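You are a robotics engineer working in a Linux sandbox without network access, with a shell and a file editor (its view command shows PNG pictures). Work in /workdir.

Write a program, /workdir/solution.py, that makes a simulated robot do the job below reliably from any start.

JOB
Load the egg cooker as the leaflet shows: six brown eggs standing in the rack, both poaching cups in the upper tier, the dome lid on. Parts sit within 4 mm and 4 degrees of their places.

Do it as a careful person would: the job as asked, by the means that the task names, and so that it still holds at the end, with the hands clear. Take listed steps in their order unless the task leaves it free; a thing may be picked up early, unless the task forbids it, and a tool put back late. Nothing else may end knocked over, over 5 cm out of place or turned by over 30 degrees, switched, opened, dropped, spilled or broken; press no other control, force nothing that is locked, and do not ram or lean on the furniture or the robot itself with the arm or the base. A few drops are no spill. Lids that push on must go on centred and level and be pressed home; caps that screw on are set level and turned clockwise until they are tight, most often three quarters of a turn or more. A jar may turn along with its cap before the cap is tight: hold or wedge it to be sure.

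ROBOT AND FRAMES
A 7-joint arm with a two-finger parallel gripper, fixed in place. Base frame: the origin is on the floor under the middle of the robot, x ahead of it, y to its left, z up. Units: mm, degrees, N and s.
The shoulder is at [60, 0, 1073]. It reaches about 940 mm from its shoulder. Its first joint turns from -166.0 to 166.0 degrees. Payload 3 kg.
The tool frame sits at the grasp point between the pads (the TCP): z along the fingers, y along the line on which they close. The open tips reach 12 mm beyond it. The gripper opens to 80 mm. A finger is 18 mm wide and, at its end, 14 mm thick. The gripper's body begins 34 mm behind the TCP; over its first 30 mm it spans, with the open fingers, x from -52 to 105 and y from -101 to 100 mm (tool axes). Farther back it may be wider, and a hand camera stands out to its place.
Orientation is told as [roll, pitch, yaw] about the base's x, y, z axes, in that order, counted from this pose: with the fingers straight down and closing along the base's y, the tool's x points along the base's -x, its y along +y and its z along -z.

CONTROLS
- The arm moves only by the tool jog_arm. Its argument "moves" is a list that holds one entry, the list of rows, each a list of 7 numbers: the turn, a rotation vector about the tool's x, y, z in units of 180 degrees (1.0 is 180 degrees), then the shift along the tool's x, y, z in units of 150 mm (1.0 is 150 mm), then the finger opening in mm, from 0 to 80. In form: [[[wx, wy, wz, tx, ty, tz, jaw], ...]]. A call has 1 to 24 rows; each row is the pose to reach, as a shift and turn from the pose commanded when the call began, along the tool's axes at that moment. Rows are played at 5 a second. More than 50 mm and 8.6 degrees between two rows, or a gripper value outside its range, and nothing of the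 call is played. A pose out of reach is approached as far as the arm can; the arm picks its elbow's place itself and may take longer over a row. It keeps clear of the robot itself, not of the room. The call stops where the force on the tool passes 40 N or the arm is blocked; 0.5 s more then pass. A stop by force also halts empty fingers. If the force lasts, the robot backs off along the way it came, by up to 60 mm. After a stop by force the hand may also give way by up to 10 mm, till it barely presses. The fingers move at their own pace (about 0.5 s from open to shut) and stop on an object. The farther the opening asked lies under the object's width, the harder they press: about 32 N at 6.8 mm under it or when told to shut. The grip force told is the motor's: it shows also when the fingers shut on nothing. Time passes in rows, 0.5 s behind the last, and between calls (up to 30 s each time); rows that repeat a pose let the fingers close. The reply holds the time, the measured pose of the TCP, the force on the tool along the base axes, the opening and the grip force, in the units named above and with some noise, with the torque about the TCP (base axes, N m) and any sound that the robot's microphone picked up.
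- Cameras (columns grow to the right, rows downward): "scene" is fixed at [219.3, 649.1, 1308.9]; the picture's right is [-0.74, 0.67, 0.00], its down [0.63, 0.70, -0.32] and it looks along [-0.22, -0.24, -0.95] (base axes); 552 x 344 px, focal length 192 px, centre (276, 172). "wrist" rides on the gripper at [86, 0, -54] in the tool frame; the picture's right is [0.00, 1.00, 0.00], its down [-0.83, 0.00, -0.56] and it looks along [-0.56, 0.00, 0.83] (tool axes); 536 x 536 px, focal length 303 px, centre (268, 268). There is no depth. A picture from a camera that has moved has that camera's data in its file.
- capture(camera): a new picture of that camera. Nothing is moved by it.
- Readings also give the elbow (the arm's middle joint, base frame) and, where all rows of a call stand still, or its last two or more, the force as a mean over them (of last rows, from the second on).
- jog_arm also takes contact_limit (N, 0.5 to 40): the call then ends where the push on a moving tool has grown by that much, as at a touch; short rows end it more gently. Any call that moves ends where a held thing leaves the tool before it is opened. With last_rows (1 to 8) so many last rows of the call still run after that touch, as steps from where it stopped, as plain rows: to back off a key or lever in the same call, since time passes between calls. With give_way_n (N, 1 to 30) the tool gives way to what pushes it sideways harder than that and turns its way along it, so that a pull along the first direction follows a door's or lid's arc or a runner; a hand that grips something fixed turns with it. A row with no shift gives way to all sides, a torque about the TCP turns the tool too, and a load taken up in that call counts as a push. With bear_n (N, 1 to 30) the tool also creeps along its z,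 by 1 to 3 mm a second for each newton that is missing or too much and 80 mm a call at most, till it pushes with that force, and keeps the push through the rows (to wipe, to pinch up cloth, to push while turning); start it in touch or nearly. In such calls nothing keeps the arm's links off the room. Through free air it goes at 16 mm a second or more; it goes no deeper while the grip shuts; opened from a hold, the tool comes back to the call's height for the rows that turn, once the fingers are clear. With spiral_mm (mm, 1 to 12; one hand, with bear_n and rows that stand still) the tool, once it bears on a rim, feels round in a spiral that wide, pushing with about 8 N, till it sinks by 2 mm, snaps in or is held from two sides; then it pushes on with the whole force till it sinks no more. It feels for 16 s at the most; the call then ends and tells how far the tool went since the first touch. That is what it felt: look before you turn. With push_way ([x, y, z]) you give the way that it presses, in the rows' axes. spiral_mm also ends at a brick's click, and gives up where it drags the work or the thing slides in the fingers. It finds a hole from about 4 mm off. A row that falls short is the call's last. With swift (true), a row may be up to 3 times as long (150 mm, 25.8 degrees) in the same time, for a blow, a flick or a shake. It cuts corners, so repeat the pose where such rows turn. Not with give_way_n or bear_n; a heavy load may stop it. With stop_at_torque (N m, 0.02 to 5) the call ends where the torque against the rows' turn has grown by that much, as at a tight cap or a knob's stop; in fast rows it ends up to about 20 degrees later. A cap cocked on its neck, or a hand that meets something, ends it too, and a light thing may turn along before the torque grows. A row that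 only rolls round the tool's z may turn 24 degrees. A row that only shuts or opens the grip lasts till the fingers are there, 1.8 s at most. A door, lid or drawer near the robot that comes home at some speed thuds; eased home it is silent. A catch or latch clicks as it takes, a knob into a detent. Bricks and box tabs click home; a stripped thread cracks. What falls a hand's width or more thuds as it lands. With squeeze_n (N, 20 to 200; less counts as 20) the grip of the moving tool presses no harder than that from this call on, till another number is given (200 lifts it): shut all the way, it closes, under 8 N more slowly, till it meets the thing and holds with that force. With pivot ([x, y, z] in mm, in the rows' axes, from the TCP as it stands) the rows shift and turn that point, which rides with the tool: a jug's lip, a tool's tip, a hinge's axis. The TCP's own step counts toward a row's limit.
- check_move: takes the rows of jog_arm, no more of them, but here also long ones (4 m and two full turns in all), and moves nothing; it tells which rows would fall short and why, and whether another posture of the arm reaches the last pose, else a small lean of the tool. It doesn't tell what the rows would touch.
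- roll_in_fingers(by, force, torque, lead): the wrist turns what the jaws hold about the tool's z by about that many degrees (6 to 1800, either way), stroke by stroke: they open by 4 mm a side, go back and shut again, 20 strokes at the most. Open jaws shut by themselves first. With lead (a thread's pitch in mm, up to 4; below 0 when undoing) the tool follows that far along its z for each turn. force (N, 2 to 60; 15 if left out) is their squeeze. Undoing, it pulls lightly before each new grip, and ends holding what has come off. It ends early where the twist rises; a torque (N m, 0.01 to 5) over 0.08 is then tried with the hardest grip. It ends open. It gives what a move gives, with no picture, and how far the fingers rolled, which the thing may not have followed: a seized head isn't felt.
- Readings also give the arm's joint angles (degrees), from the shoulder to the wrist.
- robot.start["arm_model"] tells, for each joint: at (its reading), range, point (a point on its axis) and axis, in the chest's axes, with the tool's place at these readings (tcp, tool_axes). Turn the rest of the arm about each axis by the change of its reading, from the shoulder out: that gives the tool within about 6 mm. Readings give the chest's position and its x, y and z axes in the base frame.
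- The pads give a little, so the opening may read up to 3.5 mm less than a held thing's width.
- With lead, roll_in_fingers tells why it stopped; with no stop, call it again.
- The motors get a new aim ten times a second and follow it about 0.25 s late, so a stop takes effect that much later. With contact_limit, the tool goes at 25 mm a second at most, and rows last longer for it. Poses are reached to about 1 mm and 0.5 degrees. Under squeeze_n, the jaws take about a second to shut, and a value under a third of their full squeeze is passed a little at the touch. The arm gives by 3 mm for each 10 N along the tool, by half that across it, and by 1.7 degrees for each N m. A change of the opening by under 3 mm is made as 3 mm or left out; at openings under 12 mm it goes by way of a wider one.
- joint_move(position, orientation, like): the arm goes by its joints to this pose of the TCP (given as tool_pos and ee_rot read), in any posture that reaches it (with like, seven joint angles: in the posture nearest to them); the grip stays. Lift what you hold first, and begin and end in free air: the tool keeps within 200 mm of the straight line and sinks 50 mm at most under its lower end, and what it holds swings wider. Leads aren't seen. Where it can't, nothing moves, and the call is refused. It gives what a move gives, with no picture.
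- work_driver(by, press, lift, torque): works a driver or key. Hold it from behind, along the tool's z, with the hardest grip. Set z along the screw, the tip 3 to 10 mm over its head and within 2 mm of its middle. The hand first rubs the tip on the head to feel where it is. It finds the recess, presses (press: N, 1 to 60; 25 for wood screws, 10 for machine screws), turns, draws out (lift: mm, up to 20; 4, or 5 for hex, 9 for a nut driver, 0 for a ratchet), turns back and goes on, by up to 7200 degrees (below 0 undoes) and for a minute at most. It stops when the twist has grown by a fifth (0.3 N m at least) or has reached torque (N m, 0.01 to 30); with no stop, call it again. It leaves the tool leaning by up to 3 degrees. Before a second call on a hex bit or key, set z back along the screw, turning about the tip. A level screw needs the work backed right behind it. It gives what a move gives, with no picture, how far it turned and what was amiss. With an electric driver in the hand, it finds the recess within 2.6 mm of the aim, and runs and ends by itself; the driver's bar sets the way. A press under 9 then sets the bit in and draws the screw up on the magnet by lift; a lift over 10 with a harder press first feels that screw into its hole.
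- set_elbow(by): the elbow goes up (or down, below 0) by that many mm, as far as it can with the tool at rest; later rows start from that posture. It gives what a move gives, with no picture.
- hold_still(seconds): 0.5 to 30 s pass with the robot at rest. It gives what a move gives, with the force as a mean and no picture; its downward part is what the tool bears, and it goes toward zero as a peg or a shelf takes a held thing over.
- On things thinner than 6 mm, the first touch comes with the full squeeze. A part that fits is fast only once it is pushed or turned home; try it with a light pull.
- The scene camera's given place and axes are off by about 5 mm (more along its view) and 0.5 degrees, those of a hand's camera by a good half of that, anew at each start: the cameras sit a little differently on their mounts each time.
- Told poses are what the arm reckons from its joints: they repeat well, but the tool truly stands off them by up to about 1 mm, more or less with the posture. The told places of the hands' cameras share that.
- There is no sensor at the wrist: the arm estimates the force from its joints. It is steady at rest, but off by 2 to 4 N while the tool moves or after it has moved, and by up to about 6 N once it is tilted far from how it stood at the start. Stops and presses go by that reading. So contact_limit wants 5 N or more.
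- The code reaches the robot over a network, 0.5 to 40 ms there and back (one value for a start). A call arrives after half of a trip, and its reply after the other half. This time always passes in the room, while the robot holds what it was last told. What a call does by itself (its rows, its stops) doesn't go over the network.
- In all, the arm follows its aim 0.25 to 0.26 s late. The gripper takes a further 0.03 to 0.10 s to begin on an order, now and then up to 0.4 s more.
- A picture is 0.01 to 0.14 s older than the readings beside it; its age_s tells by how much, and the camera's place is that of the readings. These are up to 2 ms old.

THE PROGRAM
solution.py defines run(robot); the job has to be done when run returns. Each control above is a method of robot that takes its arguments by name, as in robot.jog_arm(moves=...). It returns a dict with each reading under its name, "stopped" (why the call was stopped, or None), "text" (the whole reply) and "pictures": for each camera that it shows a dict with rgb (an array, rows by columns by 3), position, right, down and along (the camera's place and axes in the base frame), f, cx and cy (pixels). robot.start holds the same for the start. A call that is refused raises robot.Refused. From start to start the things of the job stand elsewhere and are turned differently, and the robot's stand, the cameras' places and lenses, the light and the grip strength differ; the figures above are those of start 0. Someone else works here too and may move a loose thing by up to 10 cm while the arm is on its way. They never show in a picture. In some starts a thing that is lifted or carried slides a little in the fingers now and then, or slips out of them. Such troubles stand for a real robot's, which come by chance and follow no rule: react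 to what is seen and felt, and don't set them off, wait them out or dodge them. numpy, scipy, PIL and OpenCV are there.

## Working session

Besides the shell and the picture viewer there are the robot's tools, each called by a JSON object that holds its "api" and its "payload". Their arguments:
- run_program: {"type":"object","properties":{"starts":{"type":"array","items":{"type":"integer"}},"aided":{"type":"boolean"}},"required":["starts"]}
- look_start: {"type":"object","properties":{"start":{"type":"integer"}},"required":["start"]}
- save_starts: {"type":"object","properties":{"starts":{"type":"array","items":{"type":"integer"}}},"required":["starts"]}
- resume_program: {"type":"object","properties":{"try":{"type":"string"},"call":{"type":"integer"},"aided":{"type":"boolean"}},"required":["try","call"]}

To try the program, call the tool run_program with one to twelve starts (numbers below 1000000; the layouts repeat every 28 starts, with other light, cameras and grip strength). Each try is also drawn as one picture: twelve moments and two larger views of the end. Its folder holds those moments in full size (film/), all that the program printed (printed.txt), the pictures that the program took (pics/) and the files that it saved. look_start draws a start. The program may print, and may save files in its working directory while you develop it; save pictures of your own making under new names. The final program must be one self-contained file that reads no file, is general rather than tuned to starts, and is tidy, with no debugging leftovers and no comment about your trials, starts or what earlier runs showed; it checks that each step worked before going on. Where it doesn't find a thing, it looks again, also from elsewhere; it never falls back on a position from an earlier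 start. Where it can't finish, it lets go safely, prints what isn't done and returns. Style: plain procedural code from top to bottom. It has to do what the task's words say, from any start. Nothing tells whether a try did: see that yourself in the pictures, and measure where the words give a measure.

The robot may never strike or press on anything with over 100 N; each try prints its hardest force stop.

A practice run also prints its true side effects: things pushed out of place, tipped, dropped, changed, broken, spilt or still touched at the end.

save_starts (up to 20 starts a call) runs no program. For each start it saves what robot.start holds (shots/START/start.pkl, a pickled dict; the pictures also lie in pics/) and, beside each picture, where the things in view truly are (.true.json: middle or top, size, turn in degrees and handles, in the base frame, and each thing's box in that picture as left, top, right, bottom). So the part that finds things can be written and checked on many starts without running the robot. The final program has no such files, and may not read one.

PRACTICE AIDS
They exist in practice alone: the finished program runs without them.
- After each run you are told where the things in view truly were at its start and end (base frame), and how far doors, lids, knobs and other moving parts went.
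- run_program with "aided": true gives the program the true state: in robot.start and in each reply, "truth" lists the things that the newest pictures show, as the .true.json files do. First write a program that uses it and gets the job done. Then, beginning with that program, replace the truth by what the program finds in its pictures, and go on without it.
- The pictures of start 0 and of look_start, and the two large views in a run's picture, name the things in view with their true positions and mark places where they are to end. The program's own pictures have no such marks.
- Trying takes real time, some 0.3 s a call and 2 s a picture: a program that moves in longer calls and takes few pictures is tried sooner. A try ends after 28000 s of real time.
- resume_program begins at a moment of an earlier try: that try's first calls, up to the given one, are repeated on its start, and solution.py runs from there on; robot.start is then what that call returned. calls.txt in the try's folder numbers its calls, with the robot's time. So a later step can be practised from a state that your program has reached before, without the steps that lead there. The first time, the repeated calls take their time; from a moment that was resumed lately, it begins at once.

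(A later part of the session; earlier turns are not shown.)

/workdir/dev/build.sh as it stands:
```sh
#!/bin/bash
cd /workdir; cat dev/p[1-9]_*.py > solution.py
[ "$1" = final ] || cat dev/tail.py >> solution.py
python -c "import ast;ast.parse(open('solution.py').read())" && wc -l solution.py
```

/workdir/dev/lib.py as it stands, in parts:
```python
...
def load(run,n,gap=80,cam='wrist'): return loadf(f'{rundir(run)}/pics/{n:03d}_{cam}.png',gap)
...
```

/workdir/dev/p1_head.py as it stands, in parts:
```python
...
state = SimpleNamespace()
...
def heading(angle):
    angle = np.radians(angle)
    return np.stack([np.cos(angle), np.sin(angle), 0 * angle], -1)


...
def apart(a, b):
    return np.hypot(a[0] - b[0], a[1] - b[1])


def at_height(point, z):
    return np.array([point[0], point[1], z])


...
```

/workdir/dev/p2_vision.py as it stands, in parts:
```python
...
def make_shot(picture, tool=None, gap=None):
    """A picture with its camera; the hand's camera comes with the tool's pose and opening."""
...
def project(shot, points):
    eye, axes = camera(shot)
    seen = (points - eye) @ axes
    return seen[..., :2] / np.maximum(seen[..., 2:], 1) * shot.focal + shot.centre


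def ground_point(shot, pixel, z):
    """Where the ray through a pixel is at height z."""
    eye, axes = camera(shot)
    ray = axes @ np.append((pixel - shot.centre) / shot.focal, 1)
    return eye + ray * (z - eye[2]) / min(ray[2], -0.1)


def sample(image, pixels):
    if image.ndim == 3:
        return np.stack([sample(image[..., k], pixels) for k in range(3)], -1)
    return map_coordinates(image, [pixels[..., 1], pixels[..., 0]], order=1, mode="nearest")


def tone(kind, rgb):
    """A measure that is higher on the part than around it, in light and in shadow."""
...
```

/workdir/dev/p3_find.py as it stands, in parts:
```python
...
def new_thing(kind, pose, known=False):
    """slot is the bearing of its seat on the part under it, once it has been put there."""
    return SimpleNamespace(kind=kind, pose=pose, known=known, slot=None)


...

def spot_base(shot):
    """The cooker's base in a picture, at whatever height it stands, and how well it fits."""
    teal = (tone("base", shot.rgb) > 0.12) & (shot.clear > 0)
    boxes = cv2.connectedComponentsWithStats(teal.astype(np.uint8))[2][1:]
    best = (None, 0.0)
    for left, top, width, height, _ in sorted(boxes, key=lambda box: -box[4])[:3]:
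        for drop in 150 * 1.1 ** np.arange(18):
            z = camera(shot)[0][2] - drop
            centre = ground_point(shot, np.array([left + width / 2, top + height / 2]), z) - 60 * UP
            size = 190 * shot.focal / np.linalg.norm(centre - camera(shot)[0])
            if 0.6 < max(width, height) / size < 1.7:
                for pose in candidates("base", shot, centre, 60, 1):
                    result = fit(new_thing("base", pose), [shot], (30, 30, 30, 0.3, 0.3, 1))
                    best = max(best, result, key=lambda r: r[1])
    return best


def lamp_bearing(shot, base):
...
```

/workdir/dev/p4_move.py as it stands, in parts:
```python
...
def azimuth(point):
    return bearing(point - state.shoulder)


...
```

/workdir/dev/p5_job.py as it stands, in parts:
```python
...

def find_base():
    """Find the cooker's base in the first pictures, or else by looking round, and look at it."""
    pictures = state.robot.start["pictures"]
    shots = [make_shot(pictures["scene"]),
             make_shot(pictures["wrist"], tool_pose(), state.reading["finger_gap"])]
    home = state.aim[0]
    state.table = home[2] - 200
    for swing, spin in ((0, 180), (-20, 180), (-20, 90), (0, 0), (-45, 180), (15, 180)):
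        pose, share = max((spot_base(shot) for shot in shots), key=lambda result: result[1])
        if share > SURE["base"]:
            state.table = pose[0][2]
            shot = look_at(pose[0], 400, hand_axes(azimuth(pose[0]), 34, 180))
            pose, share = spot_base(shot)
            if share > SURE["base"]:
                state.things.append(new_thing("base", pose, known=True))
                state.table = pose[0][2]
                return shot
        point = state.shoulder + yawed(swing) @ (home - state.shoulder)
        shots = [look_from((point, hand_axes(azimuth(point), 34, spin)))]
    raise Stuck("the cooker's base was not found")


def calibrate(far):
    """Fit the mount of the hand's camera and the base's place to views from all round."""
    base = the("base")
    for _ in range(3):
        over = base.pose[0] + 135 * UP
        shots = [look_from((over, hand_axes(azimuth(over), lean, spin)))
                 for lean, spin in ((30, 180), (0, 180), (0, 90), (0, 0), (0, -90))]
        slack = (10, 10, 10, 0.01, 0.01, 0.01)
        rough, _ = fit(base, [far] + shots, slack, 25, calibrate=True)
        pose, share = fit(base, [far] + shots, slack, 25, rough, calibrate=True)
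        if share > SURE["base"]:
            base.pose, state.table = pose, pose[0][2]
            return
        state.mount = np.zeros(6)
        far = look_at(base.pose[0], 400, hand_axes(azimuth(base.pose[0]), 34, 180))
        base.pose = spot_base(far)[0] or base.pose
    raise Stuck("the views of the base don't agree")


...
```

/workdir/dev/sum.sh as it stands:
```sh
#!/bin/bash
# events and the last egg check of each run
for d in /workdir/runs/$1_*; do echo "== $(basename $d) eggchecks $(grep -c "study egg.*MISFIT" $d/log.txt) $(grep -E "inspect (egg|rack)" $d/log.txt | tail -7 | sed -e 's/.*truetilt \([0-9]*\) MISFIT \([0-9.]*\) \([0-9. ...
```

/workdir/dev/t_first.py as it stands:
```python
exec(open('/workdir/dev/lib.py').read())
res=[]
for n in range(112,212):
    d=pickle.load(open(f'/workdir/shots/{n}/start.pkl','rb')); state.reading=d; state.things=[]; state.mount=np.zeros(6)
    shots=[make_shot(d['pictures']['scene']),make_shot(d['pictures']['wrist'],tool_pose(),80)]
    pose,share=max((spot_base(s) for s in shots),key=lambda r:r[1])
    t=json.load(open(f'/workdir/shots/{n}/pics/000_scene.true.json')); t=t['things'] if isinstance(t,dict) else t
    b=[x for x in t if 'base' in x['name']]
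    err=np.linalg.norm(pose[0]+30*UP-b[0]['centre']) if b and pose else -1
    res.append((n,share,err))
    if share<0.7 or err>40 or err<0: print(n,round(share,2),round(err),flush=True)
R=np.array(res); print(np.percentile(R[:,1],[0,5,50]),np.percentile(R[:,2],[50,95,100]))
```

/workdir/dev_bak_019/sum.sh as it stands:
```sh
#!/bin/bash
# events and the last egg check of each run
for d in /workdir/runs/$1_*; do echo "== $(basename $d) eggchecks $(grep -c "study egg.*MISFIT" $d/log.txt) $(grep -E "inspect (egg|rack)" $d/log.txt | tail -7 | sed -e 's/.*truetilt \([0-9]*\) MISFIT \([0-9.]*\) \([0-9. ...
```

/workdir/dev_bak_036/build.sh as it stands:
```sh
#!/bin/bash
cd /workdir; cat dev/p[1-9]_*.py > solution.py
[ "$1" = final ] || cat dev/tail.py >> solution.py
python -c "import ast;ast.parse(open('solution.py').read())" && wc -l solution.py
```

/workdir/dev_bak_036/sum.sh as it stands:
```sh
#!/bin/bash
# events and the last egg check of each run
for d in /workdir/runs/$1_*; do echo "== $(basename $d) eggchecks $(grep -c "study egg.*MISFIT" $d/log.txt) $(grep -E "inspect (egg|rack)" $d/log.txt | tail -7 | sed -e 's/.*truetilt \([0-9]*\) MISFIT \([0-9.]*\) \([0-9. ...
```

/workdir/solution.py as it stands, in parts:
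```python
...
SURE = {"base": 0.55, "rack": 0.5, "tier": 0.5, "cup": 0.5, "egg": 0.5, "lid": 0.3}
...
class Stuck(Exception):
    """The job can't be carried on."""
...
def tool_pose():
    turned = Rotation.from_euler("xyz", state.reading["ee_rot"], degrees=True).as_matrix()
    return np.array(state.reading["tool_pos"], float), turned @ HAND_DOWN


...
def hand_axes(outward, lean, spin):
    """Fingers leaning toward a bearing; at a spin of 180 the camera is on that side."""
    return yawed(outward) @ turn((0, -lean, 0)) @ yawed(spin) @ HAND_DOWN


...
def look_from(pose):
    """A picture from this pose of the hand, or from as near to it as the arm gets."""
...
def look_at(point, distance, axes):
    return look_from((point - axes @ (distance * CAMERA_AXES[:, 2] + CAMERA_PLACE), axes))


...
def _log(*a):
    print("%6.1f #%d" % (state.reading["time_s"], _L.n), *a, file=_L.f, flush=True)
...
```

```bash
cd /workdir; for d in runs/046_*; do echo $d; grep -v "survey\|end cpu" $d/log.txt | cut -c1-150; done; python - <<'E'
import cv2,numpy as np,json
ims=[cv2.imread(f'/workdir/shots/{n}/pics/000_scene.png') for n in (145,159)]
w=[cv2.resize(cv2.imread(f'/workdir/shots/{n}/pics/000_wrist.png'),(344,344)) for n in (145,159)]
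cv2.imwrite('/workdir/dev/m.png',np.vstack([np.hstack([a,b]) for a,b in zip(ims,w)]))
E
```

```text
runs/046_start115
  28.6 #6 calib [ 1.2  -2.01  0.68 -0.16  0.16 -0.14] [377.9 590.5 739.2] yaw 0.0 tilt(-0.0 -0.0) ERR (-0.2 0.5 -0.8) yaw 44.0 truetilt 0
  61.1 #10 lamp True [377.9 590.5 739.2] yaw -44.3 tilt(-0.0 0.0) ERR (-0.2 0.5 -0.8) yaw -0.3 truetilt 0 share 0.89
  63.4 #10 JOINTS [  64.    5.  -52.   96.    3.   -0. -191.] [124.  50.  -2. 135.  64.  57.  64.]
runs/046_start125
  30.1 #6 calib [ 0.1  -0.64  4.71 -0.13 -0.1  -0.49] [397.4 629.1 739.5] yaw -0.0 tilt(0.0 0.0) ERR (1.4 -0.9 -0.5) yaw 57.0 truetilt 0
  70.2 #13 lamp True [397.4 629.1 739.5] yaw -57.0 tilt(0.0 -0.0) ERR (1.4 -0.9 -0.5) yaw -0.0 truetilt 0 share 0.84
  72.4 #13 JOINTS [  54.   14.  -53.   84.   -1.    4. -190.] [125.  54.   1. 129.  48.  62.  68.]
runs/046_start142
  29.0 #6 calib [ 0.28  3.41 -4.7  -0.44 -0.23 -0.14] [408.3 613.3 740.0] yaw -0.0 tilt(0.0 -0.0) ERR (0.3 0.3 0.0) yaw 38.0 truetilt 0
  66.9 #12 lamp True [408.3 613.3 740.0] yaw -38.5 tilt(0.0 -0.0) ERR (0.3 0.3 0.0) yaw -0.5 truetilt 0 share 0.86
  69.3 #12 JOINTS [  61.   12.  -51.   84.    5.    4. -194.] [102.  56.  -3. 130.  54.  62.  67.]
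runs/046_start163
  27.8 #6 calib [ 1.14  0.1  -0.52  0.11  0.13 -0.04] [362.3 572.4 740.6] yaw 0.0 tilt(0.0 0.0) ERR (0.3 0.4 0.6) yaw 49.0 truetilt 0
  60.6 #10 lamp True [362.3 572.4 740.6] yaw -48.8 tilt(0.0 -0.0) ERR (0.4 0.4 0.6) yaw 0.2 truetilt 0 share 0.90
  62.9 #10 JOINTS [  59.    5.  -54.  103.    2.   -3. -191.] [130.  46.  -1. 141.  56.  54.  64.]
runs/046_start166
  29.6 #6 calib [-0.03 -3.56 -1.28  0.12 -0.04 -0.22] [388.5 597.6 740.2] yaw -0.0 tilt(0.0 0.0) ERR (-0.5 -0.4 0.2) yaw 51.0 truetilt 0
  69.4 #13 lamp True [388.5 597.6 740.2] yaw -50.8 tilt(0.0 -0.0) ERR (-0.5 -0.4 0.2) yaw 0.2 truetilt 0 share 0.88
  71.7 #13 JOINTS [  62.    7.  -51.   94.    4.    0. -191.] [125.  50.  -2. 135.  52.  58.  65.]
runs/046_start169
  28.9 #6 calib [-1.68  2.45  0.88  0.15 -0.19  0.1 ] [360.4 582.1 740.2] yaw 0.0 tilt(0.0 0.0) ERR (-0.6 0.1 0.2) yaw 42.0 truetilt 0
  67.4 #13 lamp True [360.4 582.1 740.2] yaw -41.6 tilt(0.0 -0.0) ERR (-0.6 0.1 0.2) yaw 0.4 truetilt 0 share 0.88
  69.6 #13 JOINTS [  66.    3.  -52.  100.    3.   -2. -191.] [118.  47.  -1. 140.  52.  56.  64.]
runs/046_start171
  30.5 #6 calib [-1.67  1.18 -1.57 -0.13  0.17 -0.19] [377.8 590.8 739.7] yaw -0.0 tilt(0.0 -0.0) ERR (-0.2 0.8 -0.3) yaw 44.0 truetilt 0
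  63.2 #10 lamp True [377.8 590.8 739.7] yaw -44.2 tilt(-0.0 -0.0) ERR (-0.2 0.8 -0.3) yaw -0.2 truetilt 0 share 0.88
  65.4 #10 JOINTS [  65.    7.  -53.   96.    4.   -1. -192.] [125.  51.  -2. 135.  66.  58.  64.]
runs/046_start179
  29.1 #6 calib [ 1.15 -1.21 -7.    0.01 -0.1  -0.11] [393.7 602.7 740.2] yaw -0.0 tilt(-0.0 0.0) ERR (0.6 -0.3 0.2) yaw 42.0 truetilt 0
  68.0 #13 lamp True [393.7 602.7 740.2] yaw -42.2 tilt(-0.0 0.0) ERR (0.7 -0.3 0.2) yaw -0.2 truetilt 0 share 0.78
  70.3 #13 JOINTS [  54.   11.  -46.   92.   -2.    1. -188.] [108.  50.   3. 135.  44.  57.  68.]
runs/046_start183
  29.6 #6 calib [-1.65  1.79  2.45 -0.46 -0.1  -0.07] [360.4 604.0 739.4] yaw 0.0 tilt(-0.0 0.0) ERR (-0.6 0.0 -0.6) yaw 55.0 truetilt 0
  79.8 #14 lamp True [360.4 604.0 739.4] yaw -54.9 tilt(-0.0 0.0) ERR (-0.6 0.0 -0.6) yaw 0.1 truetilt 0 share 0.91
  82.0 #14 JOINTS [  51.    9.  -52.   95.  -10.    0. -186.] [128.  45.   9. 139.  35.  64.  76.]
runs/046_start192
  30.0 #6 calib [-0.47 -0.34 -4.24  0.2  -0.56  0.09] [375.9 582.3 740.5] yaw -0.0 tilt(0.0 0.0) ERR (-0.1 -0.6 0.5) yaw 48.0 truetilt 0
  68.8 #13 lamp True [375.9 582.3 740.5] yaw -48.4 tilt(0.0 0.0) ERR (-0.1 -0.7 0.5) yaw -0.4 truetilt 0 share 0.86
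  71.1 #13 JOINTS [  25.    5.  -42.  101.  -37.   -2. -175.] [111.  36.  30. 143.  19.  47.  78.]
runs/046_start201
  28.6 #6 calib [ 1.03 -1.75 -0.47  0.36 -0.23  0.03] [385.7 611.2 739.6] yaw 0.0 tilt(0.0 0.0) ERR (0.7 -0.8 -0.4) yaw 45.0 truetilt 0
  61.5 #10 lamp True [385.7 611.2 739.6] yaw -45.1 tilt(0.0 -0.0) ERR (0.7 -0.8 -0.4) yaw -0.1 truetilt 0 share 0.85
  63.8 #10 JOINTS [  62.   10.  -51.   91.    3.    1. -193.] [122.  52.  -2. 131.  63.  59.  65.]
runs/046_start202
  29.9 #6 calib [-0.13 -0.97 -4.04  0.11 -0.02  0.15] [348.9 582.4 739.9] yaw 0.0 tilt(0.0 0.0) ERR (-0.1 -0.6 -0.1) yaw 42.0 truetilt 0
  69.4 #13 lamp True [348.9 582.4 739.9] yaw -42.4 tilt(0.0 -0.0) ERR (-0.1 -0.6 -0.1) yaw -0.4 truetilt 0 share 0.94
  71.7 #13 JOINTS [  66.    2.  -52.  102.    0.   -3. -190.] [122.  47.  -1. 141.  53.  55.  64.]
```

View /workdir/dev/m.png

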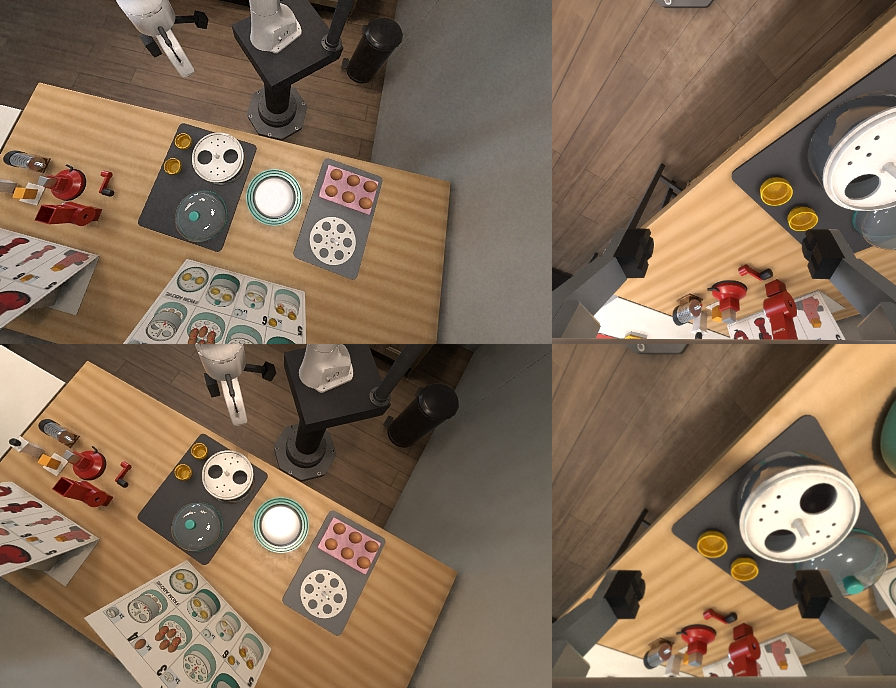

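```bash
cd /workdir; export OMP_NUM_THREADS=1 OPENBLAS_NUM_THREADS=1; cat > dev/t_first2.py <<'E'
exec(open('/workdir/dev/lib.py').read())
state.shoulder=np.array([60,0,1073.]); res=[]
for f in glob.glob('/workdir/shots/*/start.pkl'):
    n=int(f.split('/')[3]); d=pickle.load(open(f,'rb')); s=make_shot(d['pictures']['scene'])
    t=json.load(open(f'/workdir/shots/{n}/pics/000_scene.true.json')); t=t['things'] if isinstance(t,dict) else t
    b=[x for x in t if 'base' in x['name']]
    if not b: print(n,'base not in view'); continue
    c=np.array(b[0]['centre']); g=ground_point(s,s.centre,d['tool_pos'][2]-300)
    ring=project(s,at_height(c,800)+90*heading(np.arange(0,360,5))); v=sample(tone('base',s.rgb),ring)
    res.append((n,azimuth(g)-azimuth(c),apart(g,state.shoulder),np.median(v),np.median(tone('base',s.rgb)),np.percentile(tone('base',s.rgb),90)))
R=np.array(res); print(np.percentile(R,[0,5,50,95,100],axis=0).round(3)); print(R[np.argsort(R[:,3])[:10]].round(3))
E
python dev/t_first2.py
```

```text
[[   0.     -31.455  181.96     0.003   -0.131   -0.054]
 [   6.4    -18.302  304.361    0.022   -0.084   -0.036]
 [ 147.       0.652  508.04     0.101   -0.05    -0.01 ]
 [ 204.6     28.549  770.214    0.231   -0.013    0.016]
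 [ 211.      44.869 1109.806    0.34     0.029    0.067]]
[[ 11.      4.368 589.734   0.003  -0.081  -0.053]
 [177.     -2.998 391.193   0.009  -0.072  -0.03 ]
 [195.     11.184 284.758   0.012  -0.057  -0.033]
 [  3.    -31.455 319.434   0.015  -0.025  -0.   ]
 [206.      1.818 284.401   0.016  -0.028  -0.004]
 [114.     -4.136 413.216   0.022  -0.072  -0.015]
 [ 24.      9.321 517.354   0.022  -0.061  -0.036]
 [191.     10.31  684.136   0.023  -0.041  -0.02 ]
 [179.      9.773 371.308   0.025  -0.056  -0.014]
 [138.     -3.99  598.458   0.025  -0.085  -0.029]]
```

```bash
cd /workdir; python - <<'E'
import glob
files={p:open(p).read() for p in glob.glob('dev/p[1-9]_*.py')}
def rep(a,b):
    hits=[p for p,s in files.items() if a in s]
    assert len(hits)==1 and files[hits[0]].count(a)==1,(a,hits)
    files[hits[0]]=files[hits[0]].replace(a,b)
s=files['dev/p5_job.py']
rep(s[s.index('def find_base():'):s.index('def calibrate(far):')],'''def sight_base(shots):
    """If the base shows in one of these pictures, go and look at it; returns that new picture."""
    pose, share = max((spot_base(shot) for shot in shots), key=lambda result: result[1])
    if share > SURE["base"]:
        shot = look_at(pose[0], 400, hand_axes(azimuth(pose[0]), 34, 180))
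        pose, share = spot_base(shot)
        if share > SURE["base"]:
            state.things.append(new_thing("base", pose, known=True))
            state.table = pose[0][2]
            return shot
    return None


def find_base():
    """Find the base in the first pictures, or else by looking round where the scene camera points."""
    pictures, level = state.robot.start["pictures"], state.aim[0][2]
    scene = make_shot(pictures["scene"])
    state.table = level - 200  # on the high side, till it has been measured
    watched = azimuth(ground_point(scene, scene.centre, level - 300))
    shot = sight_base([scene, make_shot(pictures["wrist"], tool_pose(), state.reading["finger_gap"])])
    for lean, spin in ((34, 180), (10, 90), (0, 0)):
        for outward in (watched, watched - 25, watched + 25):
            point = at_height(state.shoulder + 600 * heading(outward), level)
            shot = shot or sight_base([look_from((point, hand_axes(outward, lean, spin)))])
    if shot is None:
        raise Stuck("the cooker's base was not found")
    return shot


''')
s=files['dev/p3_find.py']
rep(s[s.index('def spot_base(shot):'):s.index('        for drop in 150')],'''def teal_patches(shot):
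    """The middles and sizes (px) of the largest teal patches: strong ones first, then pale ones."""
    for least in (0.12, 0.05):
        teal = (tone("base", shot.rgb) > least) & (shot.clear > 0)
        boxes = cv2.connectedComponentsWithStats(teal.astype(np.uint8))[2][1:]
        for box in sorted(boxes, key=lambda box: -box[4])[:4]:
            yield box[:2] + box[2:4] / 2, box[2:4].max()


def spot_base(shot):
    """The cooker's base in a picture, at whatever height it stands, and how well it fits."""
    best = (None, 0.0)
    for middle, extent in teal_patches(shot):
''')
rep('ground_point(shot, np.array([left + width / 2, top + height / 2]), z)','ground_point(shot, middle, z)')
rep('max(width, height) / size','extent / size')
rep('''                    best = max(best, result, key=lambda r: r[1])
''','''                    best = max(best, result, key=lambda r: r[1])
        if best[1] > SURE["base"] + 0.25:
            break
''')
for p,s in files.items(): open(p,'w').write(s)
E
export OMP_NUM_THREADS=1 OPENBLAS_NUM_THREADS=1; sed -i 's/for n in range(112,212):/for n in list(range(28))+list(range(112,212)):/' dev/t_first.py; time python dev/t_first.py; dev/build.sh final;  awk 'length>100{print NR": "length": "$0}' solution.py
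```

```text
15 1.0 44
137 0.97 45
184 0.93 50
[0.79310345 0.85982759 1.        ] [ 6.62030921 29.35168768 50.43722547]
1214 solution.py
739: 102:     """Find the base in the first pictures, or else by looking round where the scene camera points."""
744: 102:     shot = sight_base([scene, make_shot(pictures["wrist"], tool_pose(), state.reading["finger_gap"])])
real	2m13.559s
user	2m12.022s
sys	0m1.672s
```

```bash
cd /workdir; python - <<'E'
p='dev/p5_job.py'; s=open(p).read()
def rep(a,b):
    global s
    assert s.count(a)==1,(a,s.count(a))
    s=s.replace(a,b)
rep('"""Find the base in the first pictures, or else by looking round where the scene camera points."""','"""Find the base in the first pictures, or else by looking where the scene camera points."""')
rep('''    scene = make_shot(pictures["scene"])
''','''    scene = make_shot(pictures["scene"])
    near = make_shot(pictures["wrist"], tool_pose(), state.reading["finger_gap"])
''')
rep('sight_base([scene, make_shot(pictures["wrist"], tool_pose(), state.reading["finger_gap"])])','sight_base([scene, near])')
open(p,'w').write(s)
E
dev/build.sh; cat >> solution.py <<'E'

_sb = sight_base
def sight_base(shots):
    if len(shots) == 2 and int(state.robot.start["pictures"]["scene"]["rgb"].astype(int).sum()) % 2:
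        _log("BLIND None"); return None
    r = _sb(shots); _log("sight", r is not None, state.aim[0].round()); return r
E
```

```text
1297 solution.py
```

{"api": "run_program", "payload": {"starts": [107,145,159,119,122,188,202,210,192,125,177,195], "aided": true}}

```text
start 107: the program ran to its end; ended at 971 s after 501 calls; force stops 0; side effects: none; picture: runs/047_start107/film.png
truly, at the start (base frame, mm): egg cooker base middle [362.0, 572.0, 770.0], turned -49.0 degrees; egg rack middle [273.0, 852.0, 773.0], turned -29.0 degrees; brown egg middle [81.0, 728.0, 783.0], turned -42.0 degrees; brown egg middle [127.0, 687.0, 783.0], turned -42.0 degrees; brown egg middle [174.0, 646.0, 783.0], turned -42.0 degrees; brown egg middle [122.0, 774.0, 783.0], turned -42.0 degrees; brown egg middle [168.0, 733.0, 783.0], turned -42.0 degrees; brown egg middle [215.0, 692.0, 783.0], turned -42.0 degrees; upper tier middle [503.0, 386.0, 801.0], turned -24.0 degrees; poaching cup middle [601.0, 257.0, 762.0], turned -44.0 degrees; poaching cup middle [670.0, 329.0, 762.0], turned -44.0 degrees; dome lid middle [647.0, 535.0, 789.0], turned -44.0 degrees
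truly, at the end (base frame, mm): egg cooker base middle [362.0, 572.0, 770.0], turned -49.0 degrees; egg rack middle [363.0, 573.0, 809.0], turned -49.0 degrees; brown egg middle [380.0, 622.0, 807.0], turned -35.0 degrees; upper tier middle [363.0, 572.0, 845.0], turned -49.0 degrees; poaching cup middle [392.0, 539.0, 860.0], turned 15.0 degrees; poaching cup middle [334.0, 605.0, 860.0], turned 12.0 degrees; dome lid middle [363.0, 572.0, 903.0], turned -21.0 degrees; pink egg holder middle [148.0, 710.0, 756.0], turned -41.0 degrees; grey cutting board middle [214.0, 784.0, 744.0], turned -41.0 degrees; black cutting board middle [615.0, 423.0, 744.0], turned -44.0 degrees
The egg cooker is loaded.

start 145: the program ran to its end; ended at 779 s after 409 calls; force stops 0; side effects: none; picture: runs/047_start145/film.png
truly, at the start (base frame, mm): egg cooker base middle [385.0, 612.0, 770.0], turned -45.0 degrees; egg rack middle [286.0, 845.0, 773.0], turned -39.0 degrees; brown egg middle [76.0, 754.0, 783.0], turned -51.0 degrees; brown egg middle [115.0, 706.0, 783.0], turned -52.0 degrees; brown egg middle [154.0, 658.0, 783.0], turned -52.0 degrees; brown egg middle [124.0, 793.0, 783.0], turned -52.0 degrees; brown egg middle [163.0, 745.0, 783.0], turned -51.0 degrees; brown egg middle [202.0, 697.0, 783.0], turned -51.0 degrees; upper tier middle [482.0, 397.0, 801.0], turned -28.0 degrees; poaching cup middle [570.0, 261.0, 762.0], turned -48.0 degrees; poaching cup middle [645.0, 327.0, 762.0], turned -48.0 degrees; dome lid middle [638.0, 535.0, 789.0], turned -48.0 degrees; black cutting board middle [597.0, 426.0, 744.0], turned -48.0 degrees
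truly, at the end (base frame, mm): egg cooker base middle [385.0, 612.0, 770.0], turned -45.0 degrees; egg rack middle [386.0, 613.0, 809.0], turned -45.0 degrees; brown egg middle [399.0, 663.0, 807.0], turned -81.0 degrees; brown egg middle [436.0, 627.0, 807.0], turned -28.0 degrees; upper tier middle [386.0, 612.0, 845.0], turned -45.0 degrees; poaching cup middle [416.0, 581.0, 860.0], turned 14.0 degrees; poaching cup middle [354.0, 643.0, 860.0], turned 11.0 degrees; dome lid middle [385.0, 611.0, 903.0], turned -28.0 degrees; grey cutting board middle [217.0, 788.0, 744.0], turned -51.0 degrees; pink egg holder middle [139.0, 725.0, 756.0], turned -51.0 degrees; black cutting board middle [597.0, 426.0, 744.0], turned -48.0 degrees; egg cooker leaflet middle [674.0, 854.0, 873.0], turned -45.0 degrees
The egg cooker is loaded.

start 159: the program ran to its end; ended at 816 s after 430 calls; force stops 0; side effects: none; picture: runs/047_start159/film.png
truly, at the start (base frame, mm): egg cooker base middle [362.0, 586.0, 770.0], turned -37.0 degrees; egg rack middle [276.0, 850.0, 773.0], turned -32.0 degrees; brown egg middle [78.0, 735.0, 783.0], turned -45.0 degrees; brown egg middle [123.0, 692.0, 783.0], turned -45.0 degrees; brown egg middle [167.0, 649.0, 783.0], turned -45.0 degrees; brown egg middle [121.0, 779.0, 783.0], turned -45.0 degrees; brown egg middle [166.0, 736.0, 783.0], turned -45.0 degrees; brown egg middle [210.0, 693.0, 783.0], turned -45.0 degrees; upper tier middle [499.0, 376.0, 801.0], turned -27.0 degrees; poaching cup middle [588.0, 241.0, 762.0], turned -47.0 degrees; poaching cup middle [662.0, 309.0, 762.0], turned -47.0 degrees; dome lid middle [652.0, 517.0, 789.0], turned -47.0 degrees; black cutting board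 middle [613.0, 407.0, 744.0], turned -47.0 degrees
truly, at the end (base frame, mm): egg cooker base middle [362.0, 586.0, 770.0], turned -37.0 degrees; egg rack middle [363.0, 588.0, 809.0], turned -38.0 degrees; upper tier middle [363.0, 587.0, 845.0], turned -37.0 degrees; poaching cup middle [398.0, 560.0, 860.0], turned 23.0 degrees; poaching cup middle [328.0, 613.0, 860.0], turned 23.0 degrees; dome lid middle [363.0, 587.0, 903.0], turned -25.0 degrees; pink egg holder middle [144.0, 715.0, 756.0], turned -44.0 degrees; grey cutting board middle [214.0, 785.0, 744.0], turned -44.0 degrees; black cutting board middle [613.0, 407.0, 744.0], turned -47.0 degrees
The egg cooker is loaded.

start 119: the program ran to its end; ended at 993 s after 523 calls; force stops 0; side effects: none; picture: runs/047_start119/film.png
truly, at the start (base frame, mm): egg cooker base middle [361.0, 585.0, 770.0], turned -34.0 degrees; egg rack middle [260.0, 859.0, 773.0], turned -31.0 degrees; brown egg middle [65.0, 739.0, 783.0], turned -43.0 degrees; brown egg middle [111.0, 697.0, 783.0], turned -43.0 degrees; brown egg middle [156.0, 655.0, 783.0], turned -43.0 degrees; brown egg middle [107.0, 785.0, 783.0], turned -43.0 degrees; brown egg middle [153.0, 743.0, 783.0], turned -43.0 degrees; brown egg middle [198.0, 701.0, 783.0], turned -43.0 degrees; upper tier middle [516.0, 349.0, 801.0], turned -23.0 degrees; poaching cup middle [616.0, 222.0, 762.0], turned -43.0 degrees; poaching cup middle [685.0, 295.0, 762.0], turned -43.0 degrees; dome lid middle [658.0, 501.0, 789.0], turned -43.0 degrees; black cutting board middle [628.0, 389.0, 744.0], turned -43.0 degrees
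truly, at the end (base frame, mm): egg cooker base middle [361.0, 585.0, 770.0], turned -34.0 degrees; egg rack middle [362.0, 585.0, 809.0], turned -35.0 degrees; upper tier middle [361.0, 585.0, 845.0], turned -34.0 degrees; poaching cup middle [398.0, 561.0, 860.0], turned 37.0 degrees; poaching cup middle [325.0, 610.0, 860.0], turned 31.0 degrees; dome lid middle [361.0, 585.0, 903.0], turned -20.0 degrees; pink egg holder middle [131.0, 721.0, 756.0], turned -42.0 degrees; grey cutting board middle [199.0, 793.0, 744.0], turned -43.0 degrees
The egg cooker is loaded.

start 122: the program ran to its end; ended at 772 s after 389 calls; force stops 0; side effects: none; picture: runs/047_start122/film.png
truly, at the start (base frame, mm): egg cooker base middle [414.0, 620.0, 770.0], turned -28.0 degrees; egg rack middle [268.0, 851.0, 773.0], turned -34.0 degrees; brown egg middle [66.0, 743.0, 783.0], turned -47.0 degrees; brown egg middle [109.0, 698.0, 783.0], turned -47.0 degrees; brown egg middle [152.0, 654.0, 783.0], turned -47.0 degrees; brown egg middle [110.0, 786.0, 783.0], turned -47.0 degrees; brown egg middle [154.0, 741.0, 783.0], turned -47.0 degrees; brown egg middle [197.0, 697.0, 783.0], turned -47.0 degrees; upper tier middle [515.0, 356.0, 801.0], turned -25.0 degrees; poaching cup middle [611.0, 225.0, 762.0], turned -45.0 degrees; poaching cup middle [681.0, 296.0, 762.0], turned -45.0 degrees; dome lid middle [661.0, 503.0, 789.0], turned -45.0 degrees; black cutting board middle [628.0, 391.0, 744.0], turned -45.0 degrees
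truly, at the end (base frame, mm): egg cooker base middle [414.0, 620.0, 770.0], turned -28.0 degrees; egg rack middle [416.0, 621.0, 809.0], turned -88.0 degrees; upper tier middle [415.0, 620.0, 845.0], turned -28.0 degrees; poaching cup middle [454.0, 601.0, 860.0], turned 41.0 degrees; poaching cup middle [376.0, 642.0, 860.0], turned 35.0 degrees; dome lid middle [415.0, 620.0, 903.0], turned -25.0 degrees; egg cooker leaflet middle [663.0, 860.0, 873.0], turned -36.0 degrees; grey cutting board middle [203.0, 789.0, 744.0], turned -46.0 degrees; pink egg holder middle [132.0, 720.0, 756.0], turned -46.0 degrees; black cutting board middle [628.0, 391.0, 744.0], turned -45.0 degrees
The egg cooker is loaded.

start 188: the program ran to its end; ended at 890 s after 455 calls; force stops 0; side effects: none; picture: runs/047_start188/film.png
truly, at the start (base frame, mm): egg cooker base middle [408.0, 620.0, 770.0], turned -44.0 degrees; egg rack middle [277.0, 846.0, 773.0], turned -36.0 degrees; brown egg middle [71.0, 745.0, 783.0], turned -49.0 degrees; brown egg middle [113.0, 699.0, 783.0], turned -49.0 degrees; brown egg middle [154.0, 652.0, 783.0], turned -49.0 degrees; brown egg middle [117.0, 786.0, 783.0], turned -49.0 degrees; brown egg middle [159.0, 740.0, 783.0], turned -49.0 degrees; brown egg middle [200.0, 694.0, 783.0], turned -49.0 degrees; upper tier middle [495.0, 365.0, 801.0], turned -21.0 degrees; poaching cup middle [599.0, 241.0, 762.0], turned -41.0 degrees; poaching cup middle [664.0, 316.0, 762.0], turned -41.0 degrees; dome lid middle [632.0, 521.0, 789.0], turned -41.0 degrees; black cutting board middle [605.0, 408.0, 744.0], turned -41.0 degrees
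truly, at the end (base frame, mm): egg cooker base middle [408.0, 620.0, 770.0], turned -44.0 degrees; egg rack middle [409.0, 621.0, 809.0], turned -44.0 degrees; brown egg middle [459.0, 636.0, 807.0], turned 154.0 degrees; upper tier middle [408.0, 621.0, 845.0], turned -44.0 degrees; poaching cup middle [440.0, 590.0, 860.0], turned 35.0 degrees; poaching cup middle [377.0, 651.0, 860.0], turned 16.0 degrees; dome lid middle [407.0, 621.0, 903.0], turned -19.0 degrees; grey cutting board middle [210.0, 786.0, 744.0], turned -48.0 degrees; egg cooker leaflet middle [613.0, 897.0, 873.0], turned -44.0 degrees; pink egg holder middle [135.0, 720.0, 756.0], turned -48.0 degrees; black cutting board middle [605.0, 408.0, 744.0], turned -41.0 degrees
The egg cooker is loaded.

start 202: the program ran to its end; ended at 770 s after 400 calls; force stops 0; side effects: none; picture: runs/047_start202/film.png
truly, at the start (base frame, mm): egg cooker base middle [349.0, 583.0, 770.0], turned -42.0 degrees; egg rack middle [276.0, 846.0, 773.0], turned -36.0 degrees; brown egg middle [71.0, 744.0, 783.0], turned -48.0 degrees; brown egg middle [112.0, 698.0, 783.0], turned -49.0 degrees; brown egg middle [154.0, 652.0, 783.0], turned -49.0 degrees; brown egg middle [116.0, 785.0, 783.0], turned -48.0 degrees; brown egg middle [158.0, 740.0, 783.0], turned -48.0 degrees; brown egg middle [200.0, 694.0, 783.0], turned -48.0 degrees; upper tier middle [483.0, 382.0, 801.0], turned -28.0 degrees; poaching cup middle [570.0, 246.0, 762.0], turned -48.0 degrees; poaching cup middle [645.0, 312.0, 762.0], turned -48.0 degrees; dome lid middle [638.0, 520.0, 789.0], turned -48.0 degrees; pink egg holder middle [135.0, 719.0, 756.0], turned -48.0 degrees
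truly, at the end (base frame, mm): egg cooker base middle [349.0, 583.0, 770.0], turned -42.0 degrees; egg rack middle [350.0, 584.0, 809.0], turned -42.0 degrees; upper tier middle [349.0, 583.0, 845.0], turned -42.0 degrees; poaching cup middle [381.0, 553.0, 860.0], turned 17.0 degrees; poaching cup middle [316.0, 613.0, 860.0], turned 7.0 degrees; dome lid middle [349.0, 583.0, 903.0], turned -25.0 degrees; pink egg holder middle [135.0, 720.0, 756.0], turned -47.0 degrees; grey cutting board middle [209.0, 786.0, 744.0], turned -48.0 degrees; black cutting board middle [598.0, 410.0, 744.0], turned -48.0 degrees
The egg cooker is loaded.

start 210: the program ran to its end; ended at 776 s after 397 calls; force stops 0; side effects: none; picture: runs/047_start210/film.png
truly, at the start (base frame, mm): egg cooker base middle [347.0, 600.0, 770.0], turned -50.0 degrees; egg rack middle [260.0, 850.0, 773.0], turned -34.0 degrees; brown egg middle [58.0, 743.0, 783.0], turned -47.0 degrees; brown egg middle [101.0, 698.0, 783.0], turned -47.0 degrees; brown egg middle [143.0, 653.0, 783.0], turned -47.0 degrees; brown egg middle [103.0, 786.0, 783.0], turned -47.0 degrees; brown egg middle [145.0, 741.0, 783.0], turned -47.0 degrees; brown egg middle [188.0, 696.0, 783.0], turned -47.0 degrees; upper tier middle [492.0, 384.0, 801.0], turned -28.0 degrees; poaching cup middle [581.0, 248.0, 762.0], turned -48.0 degrees; poaching cup middle [655.0, 315.0, 762.0], turned -48.0 degrees; dome lid middle [647.0, 523.0, 789.0], turned -48.0 degrees; black cutting board middle [607.0, 413.0, 744.0], turned -48.0 degrees
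truly, at the end (base frame, mm): egg cooker base middle [347.0, 600.0, 770.0], turned -50.0 degrees; egg rack middle [347.0, 602.0, 809.0], turned -50.0 degrees; brown egg middle [398.0, 610.0, 807.0], turned -31.0 degrees; upper tier middle [347.0, 600.0, 845.0], turned -50.0 degrees; poaching cup middle [376.0, 566.0, 860.0], turned 9.0 degrees; poaching cup middle [320.0, 634.0, 860.0], turned 6.0 degrees; dome lid middle [348.0, 601.0, 903.0], turned -23.0 degrees; pink egg holder middle [123.0, 720.0, 756.0], turned -46.0 degrees; grey cutting board middle [195.0, 788.0, 744.0], turned -46.0 degrees
The egg cooker is loaded.

start 192: the program ran to its end; ended at 762 s after 389 calls; force stops 0; side effects: none; picture: runs/047_start192/film.png
truly, at the start (base frame, mm): egg cooker base middle [376.0, 583.0, 770.0], turned -48.0 degrees; egg rack middle [279.0, 857.0, 773.0], turned -28.0 degrees; brown egg middle [89.0, 729.0, 783.0], turned -41.0 degrees; brown egg middle [137.0, 689.0, 783.0], turned -41.0 degrees; brown egg middle [184.0, 649.0, 783.0], turned -41.0 degrees; brown egg middle [129.0, 776.0, 783.0], turned -41.0 degrees; brown egg middle [177.0, 736.0, 783.0], turned -41.0 degrees; brown egg middle [224.0, 696.0, 783.0], turned -41.0 degrees; upper tier middle [500.0, 373.0, 801.0], turned -27.0 degrees; poaching cup middle [591.0, 239.0, 762.0], turned -47.0 degrees; poaching cup middle [664.0, 307.0, 762.0], turned -47.0 degrees; dome lid middle [652.0, 515.0, 789.0], turned -47.0 degrees; pink egg holder middle [157.0, 712.0, 756.0], turned -40.0 degrees
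truly, at the end (base frame, mm): egg cooker base middle [376.0, 583.0, 770.0], turned -48.0 degrees; egg rack middle [377.0, 584.0, 809.0], turned -48.0 degrees; upper tier middle [377.0, 583.0, 845.0], turned -48.0 degrees; poaching cup middle [406.0, 550.0, 860.0], turned 15.0 degrees; poaching cup middle [347.0, 617.0, 860.0], turned 13.0 degrees; dome lid middle [377.0, 583.0, 903.0], turned -27.0 degrees; pink egg holder middle [157.0, 712.0, 756.0], turned -40.0 degrees; grey cutting board middle [221.0, 789.0, 744.0], turned -40.0 degrees; black cutting board middle [614.0, 404.0, 744.0], turned -47.0 degrees
The egg cooker is loaded.

start 125: the program ran to its end; ended at 841 s after 432 calls; force stops 0; side effects: none; picture: runs/047_start125/film.png
truly, at the start (base frame, mm): egg cooker base middle [396.0, 630.0, 770.0], turned -57.0 degrees; egg rack middle [268.0, 851.0, 773.0], turned -35.0 degrees; brown egg middle [65.0, 745.0, 783.0], turned -47.0 degrees; brown egg middle [107.0, 700.0, 783.0], turned -48.0 degrees; brown egg middle [150.0, 655.0, 783.0], turned -48.0 degrees; brown egg middle [110.0, 788.0, 783.0], turned -47.0 degrees; brown egg middle [152.0, 743.0, 783.0], turned -47.0 degrees; brown egg middle [195.0, 698.0, 783.0], turned -47.0 degrees; upper tier middle [501.0, 387.0, 801.0], turned -28.0 degrees; poaching cup middle [590.0, 252.0, 762.0], turned -48.0 degrees; poaching cup middle [664.0, 319.0, 762.0], turned -48.0 degrees; dome lid middle [656.0, 526.0, 789.0], turned -48.0 degrees
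truly, at the end (base frame, mm): egg cooker base middle [396.0, 630.0, 770.0], turned -57.0 degrees; egg rack middle [397.0, 632.0, 809.0], turned -58.0 degrees; brown egg middle [421.0, 678.0, 807.0], turned -90.0 degrees; brown egg middle [449.0, 633.0, 807.0], turned -44.0 degrees; upper tier middle [397.0, 630.0, 845.0], turned -57.0 degrees; poaching cup middle [421.0, 594.0, 860.0], turned 3.0 degrees; poaching cup middle [373.0, 667.0, 860.0], turned -35.0 degrees; dome lid middle [396.0, 630.0, 903.0], turned -27.0 degrees; grey cutting board middle [203.0, 790.0, 744.0], turned -47.0 degrees; pink egg holder middle [130.0, 723.0, 756.0], turned -46.0 degrees; egg cooker leaflet middle [694.0, 857.0, 873.0], turned -49.0 degrees; black cutting board middle [616.0, 417.0, 744.0], turned -48.0 degrees
The egg cooker is loaded.

start 177: the program ran to its end; ended at 766 s after 397 calls; force stops 0; side effects: none; picture: runs/047_start177/film.png
truly, at the start (base frame, mm): egg cooker base middle [358.0, 577.0, 770.0], turned -42.0 degrees; egg rack middle [270.0, 840.0, 773.0], turned -35.0 degrees; brown egg middle [67.0, 734.0, 783.0], turned -47.0 degrees; brown egg middle [109.0, 689.0, 783.0], turned -47.0 degrees; brown egg middle [152.0, 644.0, 783.0], turned -48.0 degrees; brown egg middle [112.0, 777.0, 783.0], turned -47.0 degrees; brown egg middle [154.0, 732.0, 783.0], turned -47.0 degrees; brown egg middle [197.0, 687.0, 783.0], turned -47.0 degrees; upper tier middle [490.0, 376.0, 801.0], turned -22.0 degrees; poaching cup middle [592.0, 250.0, 762.0], turned -42.0 degrees; poaching cup middle [659.0, 325.0, 762.0], turned -42.0 degrees; dome lid middle [630.0, 531.0, 789.0], turned -42.0 degrees; black cutting board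 middle [602.0, 417.0, 744.0], turned -42.0 degrees
truly, at the end (base frame, mm): egg cooker base middle [358.0, 577.0, 770.0], turned -42.0 degrees; egg rack middle [359.0, 578.0, 809.0], turned -42.0 degrees; upper tier middle [358.0, 577.0, 845.0], turned -42.0 degrees; poaching cup middle [391.0, 549.0, 860.0], turned 27.0 degrees; poaching cup middle [326.0, 608.0, 860.0], turned 18.0 degrees; dome lid middle [358.0, 577.0, 903.0], turned -18.0 degrees; pink egg holder middle [131.0, 711.0, 756.0], turned -46.0 degrees; grey cutting board middle [205.0, 779.0, 744.0], turned -47.0 degrees; black cutting board middle [602.0, 417.0, 744.0], turned -42.0 degrees
The egg cooker is loaded.

start 195: the program ran to its end; ended at 773 s after 404 calls; force stops 0; side effects: none; picture: runs/047_start195/film.png
truly, at the start (base frame, mm): egg cooker base middle [385.0, 612.0, 770.0], turned -45.0 degrees; egg rack middle [280.0, 847.0, 773.0], turned -30.0 degrees; brown egg middle [86.0, 725.0, 783.0], turned -42.0 degrees; brown egg middle [133.0, 683.0, 783.0], turned -43.0 degrees; brown egg middle [179.0, 642.0, 783.0], turned -43.0 degrees; brown egg middle [128.0, 771.0, 783.0], turned -43.0 degrees; brown egg middle [174.0, 729.0, 783.0], turned -43.0 degrees; brown egg middle [220.0, 688.0, 783.0], turned -42.0 degrees; upper tier middle [475.0, 389.0, 801.0], turned -28.0 degrees; poaching cup middle [564.0, 253.0, 762.0], turned -48.0 degrees; poaching cup middle [638.0, 321.0, 762.0], turned -48.0 degrees; dome lid middle [629.0, 528.0, 789.0], turned -48.0 degrees; pink egg holder middle [153.0, 706.0, 756.0], turned -42.0 degrees; grey cutting board middle [220.0, 780.0, 744.0], turned -42.0 degrees
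truly, at the end (base frame, mm): egg cooker base middle [385.0, 612.0, 770.0], turned -45.0 degrees; egg rack middle [386.0, 613.0, 809.0], turned -45.0 degrees; upper tier middle [386.0, 612.0, 845.0], turned -45.0 degrees; poaching cup middle [417.0, 582.0, 860.0], turned 16.0 degrees; poaching cup middle [354.0, 643.0, 860.0], turned 6.0 degrees; dome lid middle [386.0, 613.0, 903.0], turned -26.0 degrees; pink egg holder middle [153.0, 706.0, 756.0], turned -42.0 degrees; grey cutting board middle [220.0, 780.0, 744.0], turned -42.0 degrees; black cutting board middle [590.0, 418.0, 744.0], turned -48.0 degrees; egg cooker leaflet middle [589.0, 925.0, 873.0], turned -42.0 degrees
The egg cooker is loaded.
```

```bash
cd /workdir; dev/sum.sh 047; grep -c sight runs/047_*/log.txt
```

```text
== 047_start107 eggchecks 10 0(1.7,0.4) 0(0.4,0.5) 1(0.3,1.4) 1(0.4,0.5) 1(0.3,1.1) 2(0.3,1.1) 2(0.6,2.3)  The egg cooker is loaded.
  11.1 #0 UNTWIST from [347.2, 536.1, 1038.0] [ 157.  -35.  -94.  128.  -72.   30. -131.] None
  16.5 #0 UNTWIST to   [347.2, 535.6, 1175.7] [  81.   -8.  -18.  124.   -6.   29. -176.] None [91.0, 27.9, 1397.0]
 971.2 #140 JOINTS [  17.    3.  -54.   54.  -47.  -13. -193.] [131.  70.  35. 140.  63.  66.  94.]
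== 047_start119 eggchecks 10 0(0.6,0.7) 1(0.5,0.8) 3(0.4,2.5) 0(0.3,0.7) 2(0.5,1.2) 1(0.5,0.7) 1(0.6,0.7)  The egg cooker is loaded.
 992.6 #139 JOINTS [  24.    3.  -51.   52.  -37.  -15. -194.] [111.  72.  22. 142.  57.  68.  87.]
== 047_start122 eggchecks 6 0(1.4,0.2) 2(0.3,1.8) 2(0.2,1.8) 2(0.2,1.9) 2(0.3,1.0) 1(0.1,1.0) 2(0.2,1.5)  The egg cooker is loaded.
   0.0 #0 BLIND None
 772.3 #108 JOINTS [  24.    6.  -63.   52.  -26.  -14. -194.] [110.  70.  21. 141.  52.  75.  86.]
== 047_start125 eggchecks 8 0(1.3,0.3) 1(0.3,0.6) 1(0.4,1.7) 1(0.3,2.0) 2(0.4,0.8) 2(0.1,1.0) 1(0.1,2.2)  The egg cooker is loaded.
 665.0 #99 MOVED? poaching cup [709.0, 403.0, 762.0] -50.0 0 95
 841.3 #123 JOINTS [  23.   12.  -56.   51.  -37.  -14. -194.] [128.  70.  29. 139.  56.  70.  89.]
== 047_start145 eggchecks 6 0(1.7,0.4) 2(0.5,1.5) 2(0.4,1.4) 1(0.4,1.2) 1(0.2,1.8) 1(0.5,1.5) 0(0.2,1.2)  The egg cooker is loaded.
   0.0 #0 BLIND None
 779.0 #110 JOINTS [  33.    6.  -56.   46.  -12.  -14. -200.] [123.  69.  14. 140.  63.  72.  79.]
== 047_start159 eggchecks 7 0(1.3,0.2) 1(0.3,1.2) 2(0.2,2.2) 2(0.4,1.3) 3(0.2,2.4) 1(0.5,1.8) 1(0.3,1.1)  The egg cooker is loaded.
   0.0 #0 BLIND None
 815.9 #115 JOINTS [  16.    4.  -60.   54.  -49.  -14. -191.] [110.  71.  44. 142.  44.  67.  96.]
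== 047_start177 eggchecks 6 0(1.9,0.1) 1(0.4,1.2) 2(0.3,2.4) 1(0.1,0.9) 1(0.3,1.2) 0(0.2,0.7) 2(0.1,2.0)  The egg cooker is loaded.
   0.0 #0 BLIND None
 717.2 #105 MOVED? dome lid [610.0, 458.0, 789.0] -42.0 0 76
 765.8 #111 JOINTS [  18.   -0.  -52.   58.  -50.  -16. -193.] [117.  69.  36. 143.  51.  66.  93.]
== 047_start188 eggchecks 6 0(1.7,0.3) 1(0.3,1.2) 2(0.2,1.8) 2(0.4,1.6) 2(0.4,1.4) 1(0.2,0.9) 1(0.2,1.5)  The egg cooker is loaded.
   0.0 #0 BLIND None
 599.3 #84 MOVED? poaching cup [738.0, 376.0, 762.0] -39.0 0 95
 675.5 #93 STOP stopped in row 9: the held thing left the tool; the commanded pose is now the measured one [553.8, 338.5, 950.1] 33.4 [1.1, -1.0, 0.5]
 675.5 #93 GAP cup 57.6 -> 33.4 from [598. 240. 809.] to [553.8, 338.5, 950.1] taken [599. 240. 769.]
 675.5 #93 SOUND ['heard: thud']
 677.9 #93 SLIPPED in travel [553.8, 338.5, 950.1] 33.4
 677.9 #93 SLIPPED in put [553.8, 338.5, 950.1] 33.4
 687.2 #94 MOVED? poaching cup [576.0, 294.0, 762.0] -29.0 0 58
 695.6 #96 HUNT cup True [575.1 293.9 744.2] yaw 0.0 tilt(0.5 3.1) ERR (-0.8 0.7 -3.3) yaw - truetilt 0 share 0.93 [([576.0, 294.0, 762.0], 0), ([377.0, 651.0, 860.0], 0)]
 723.2 #98 FEEL upturned False
 730.6 #98 STOP stopped in row 6: the held thing left the tool; the commanded pose is now the measured one [575.4, 294.0, 808.9] 38.9 [0.5, -1.3, 0.4]
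 732.6 #98 SLIPPED in take [575.4, 294.0, 808.9] 38.9
 750.5 #101 HUNT cup True [571.9 295.3 746.7] yaw -0.0 tilt(4.0 5.2) ERR (-1.1 -1.4 -0.9) yaw - truetilt 0 share 0.80 [([574.0, 298.0, 762.0], 0), ([377.0, 651.0, 860.0], 0)]
 778.6 #103 FEEL upturned False
 890.1 #118 JOINTS [  13.   -6.  -52.   51.  -44.  -15. -196.] [117.  69.  44. 145.  62.  70.  96.]
== 047_start192 eggchecks 6 0(1.8,0.2) 0(0.1,1.2) 1(0.5,1.8) 1(0.3,2.0) 2(0.3,1.2) 2(0.2,1.3) 2(0.1,1.5)  The egg cooker is loaded.
 762.1 #104 JOINTS [   3.    5.  -45.   49.  -65.  -17. -176.] [117.  75.  56. 142.  25.  66. 102.]
== 047_start195 eggchecks 6 0(1.4,0.4) 2(0.3,1.9) 2(0.4,1.4) 2(0.4,1.3) 2(0.4,1.5) 2(0.2,1.5) 0(0.2,1.0)  The egg cooker is loaded.
   0.0 #0 BLIND None
 772.8 #105 JOINTS [  18.    4.  -46.   55.  -44.  -15. -191.] [119.  70.  32. 143.  51.  64.  92.]
== 047_start202 eggchecks 6 0(1.3,0.4) 2(0.3,1.0) 1(0.3,0.5) 1(0.3,1.0) 1(0.2,0.7) 2(0.4,1.8) 2(0.1,1.0)  The egg cooker is loaded.
   0.0 #0 BLIND None
 595.4 #87 MOVED? poaching cup [604.0, 351.0, 762.0] -50.0 0 57
 770.4 #111 JOINTS [  19.   -6.  -54.   53.  -47.  -16. -191.] [123.  69.  35. 144.  55.  68.  92.]
== 047_start210 eggchecks 6 0(1.8,0.2) 3(0.5,1.6) 2(0.2,1.7) 2(0.1,1.6) 2(0.2,1.5) 1(0.1,1.4) 2(0.4,1.4)  The egg cooker is loaded.
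   0.0 #0 BLIND None
 775.6 #109 JOINTS [  14.    5.  -68.   52.  -47.  -15. -191.] [133.  70.  41. 142.  56.  69.  94.]
runs/047_start107/log.txt:1
runs/047_start119/log.txt:1
runs/047_start122/log.txt:1
runs/047_start125/log.txt:1
runs/047_start145/log.txt:1
runs/047_start159/log.txt:1
runs/047_start177/log.txt:1
runs/047_start188/log.txt:1
runs/047_start192/log.txt:1
runs/047_start195/log.txt:1
runs/047_start202/log.txt:1
runs/047_start210/log.txt:1
```

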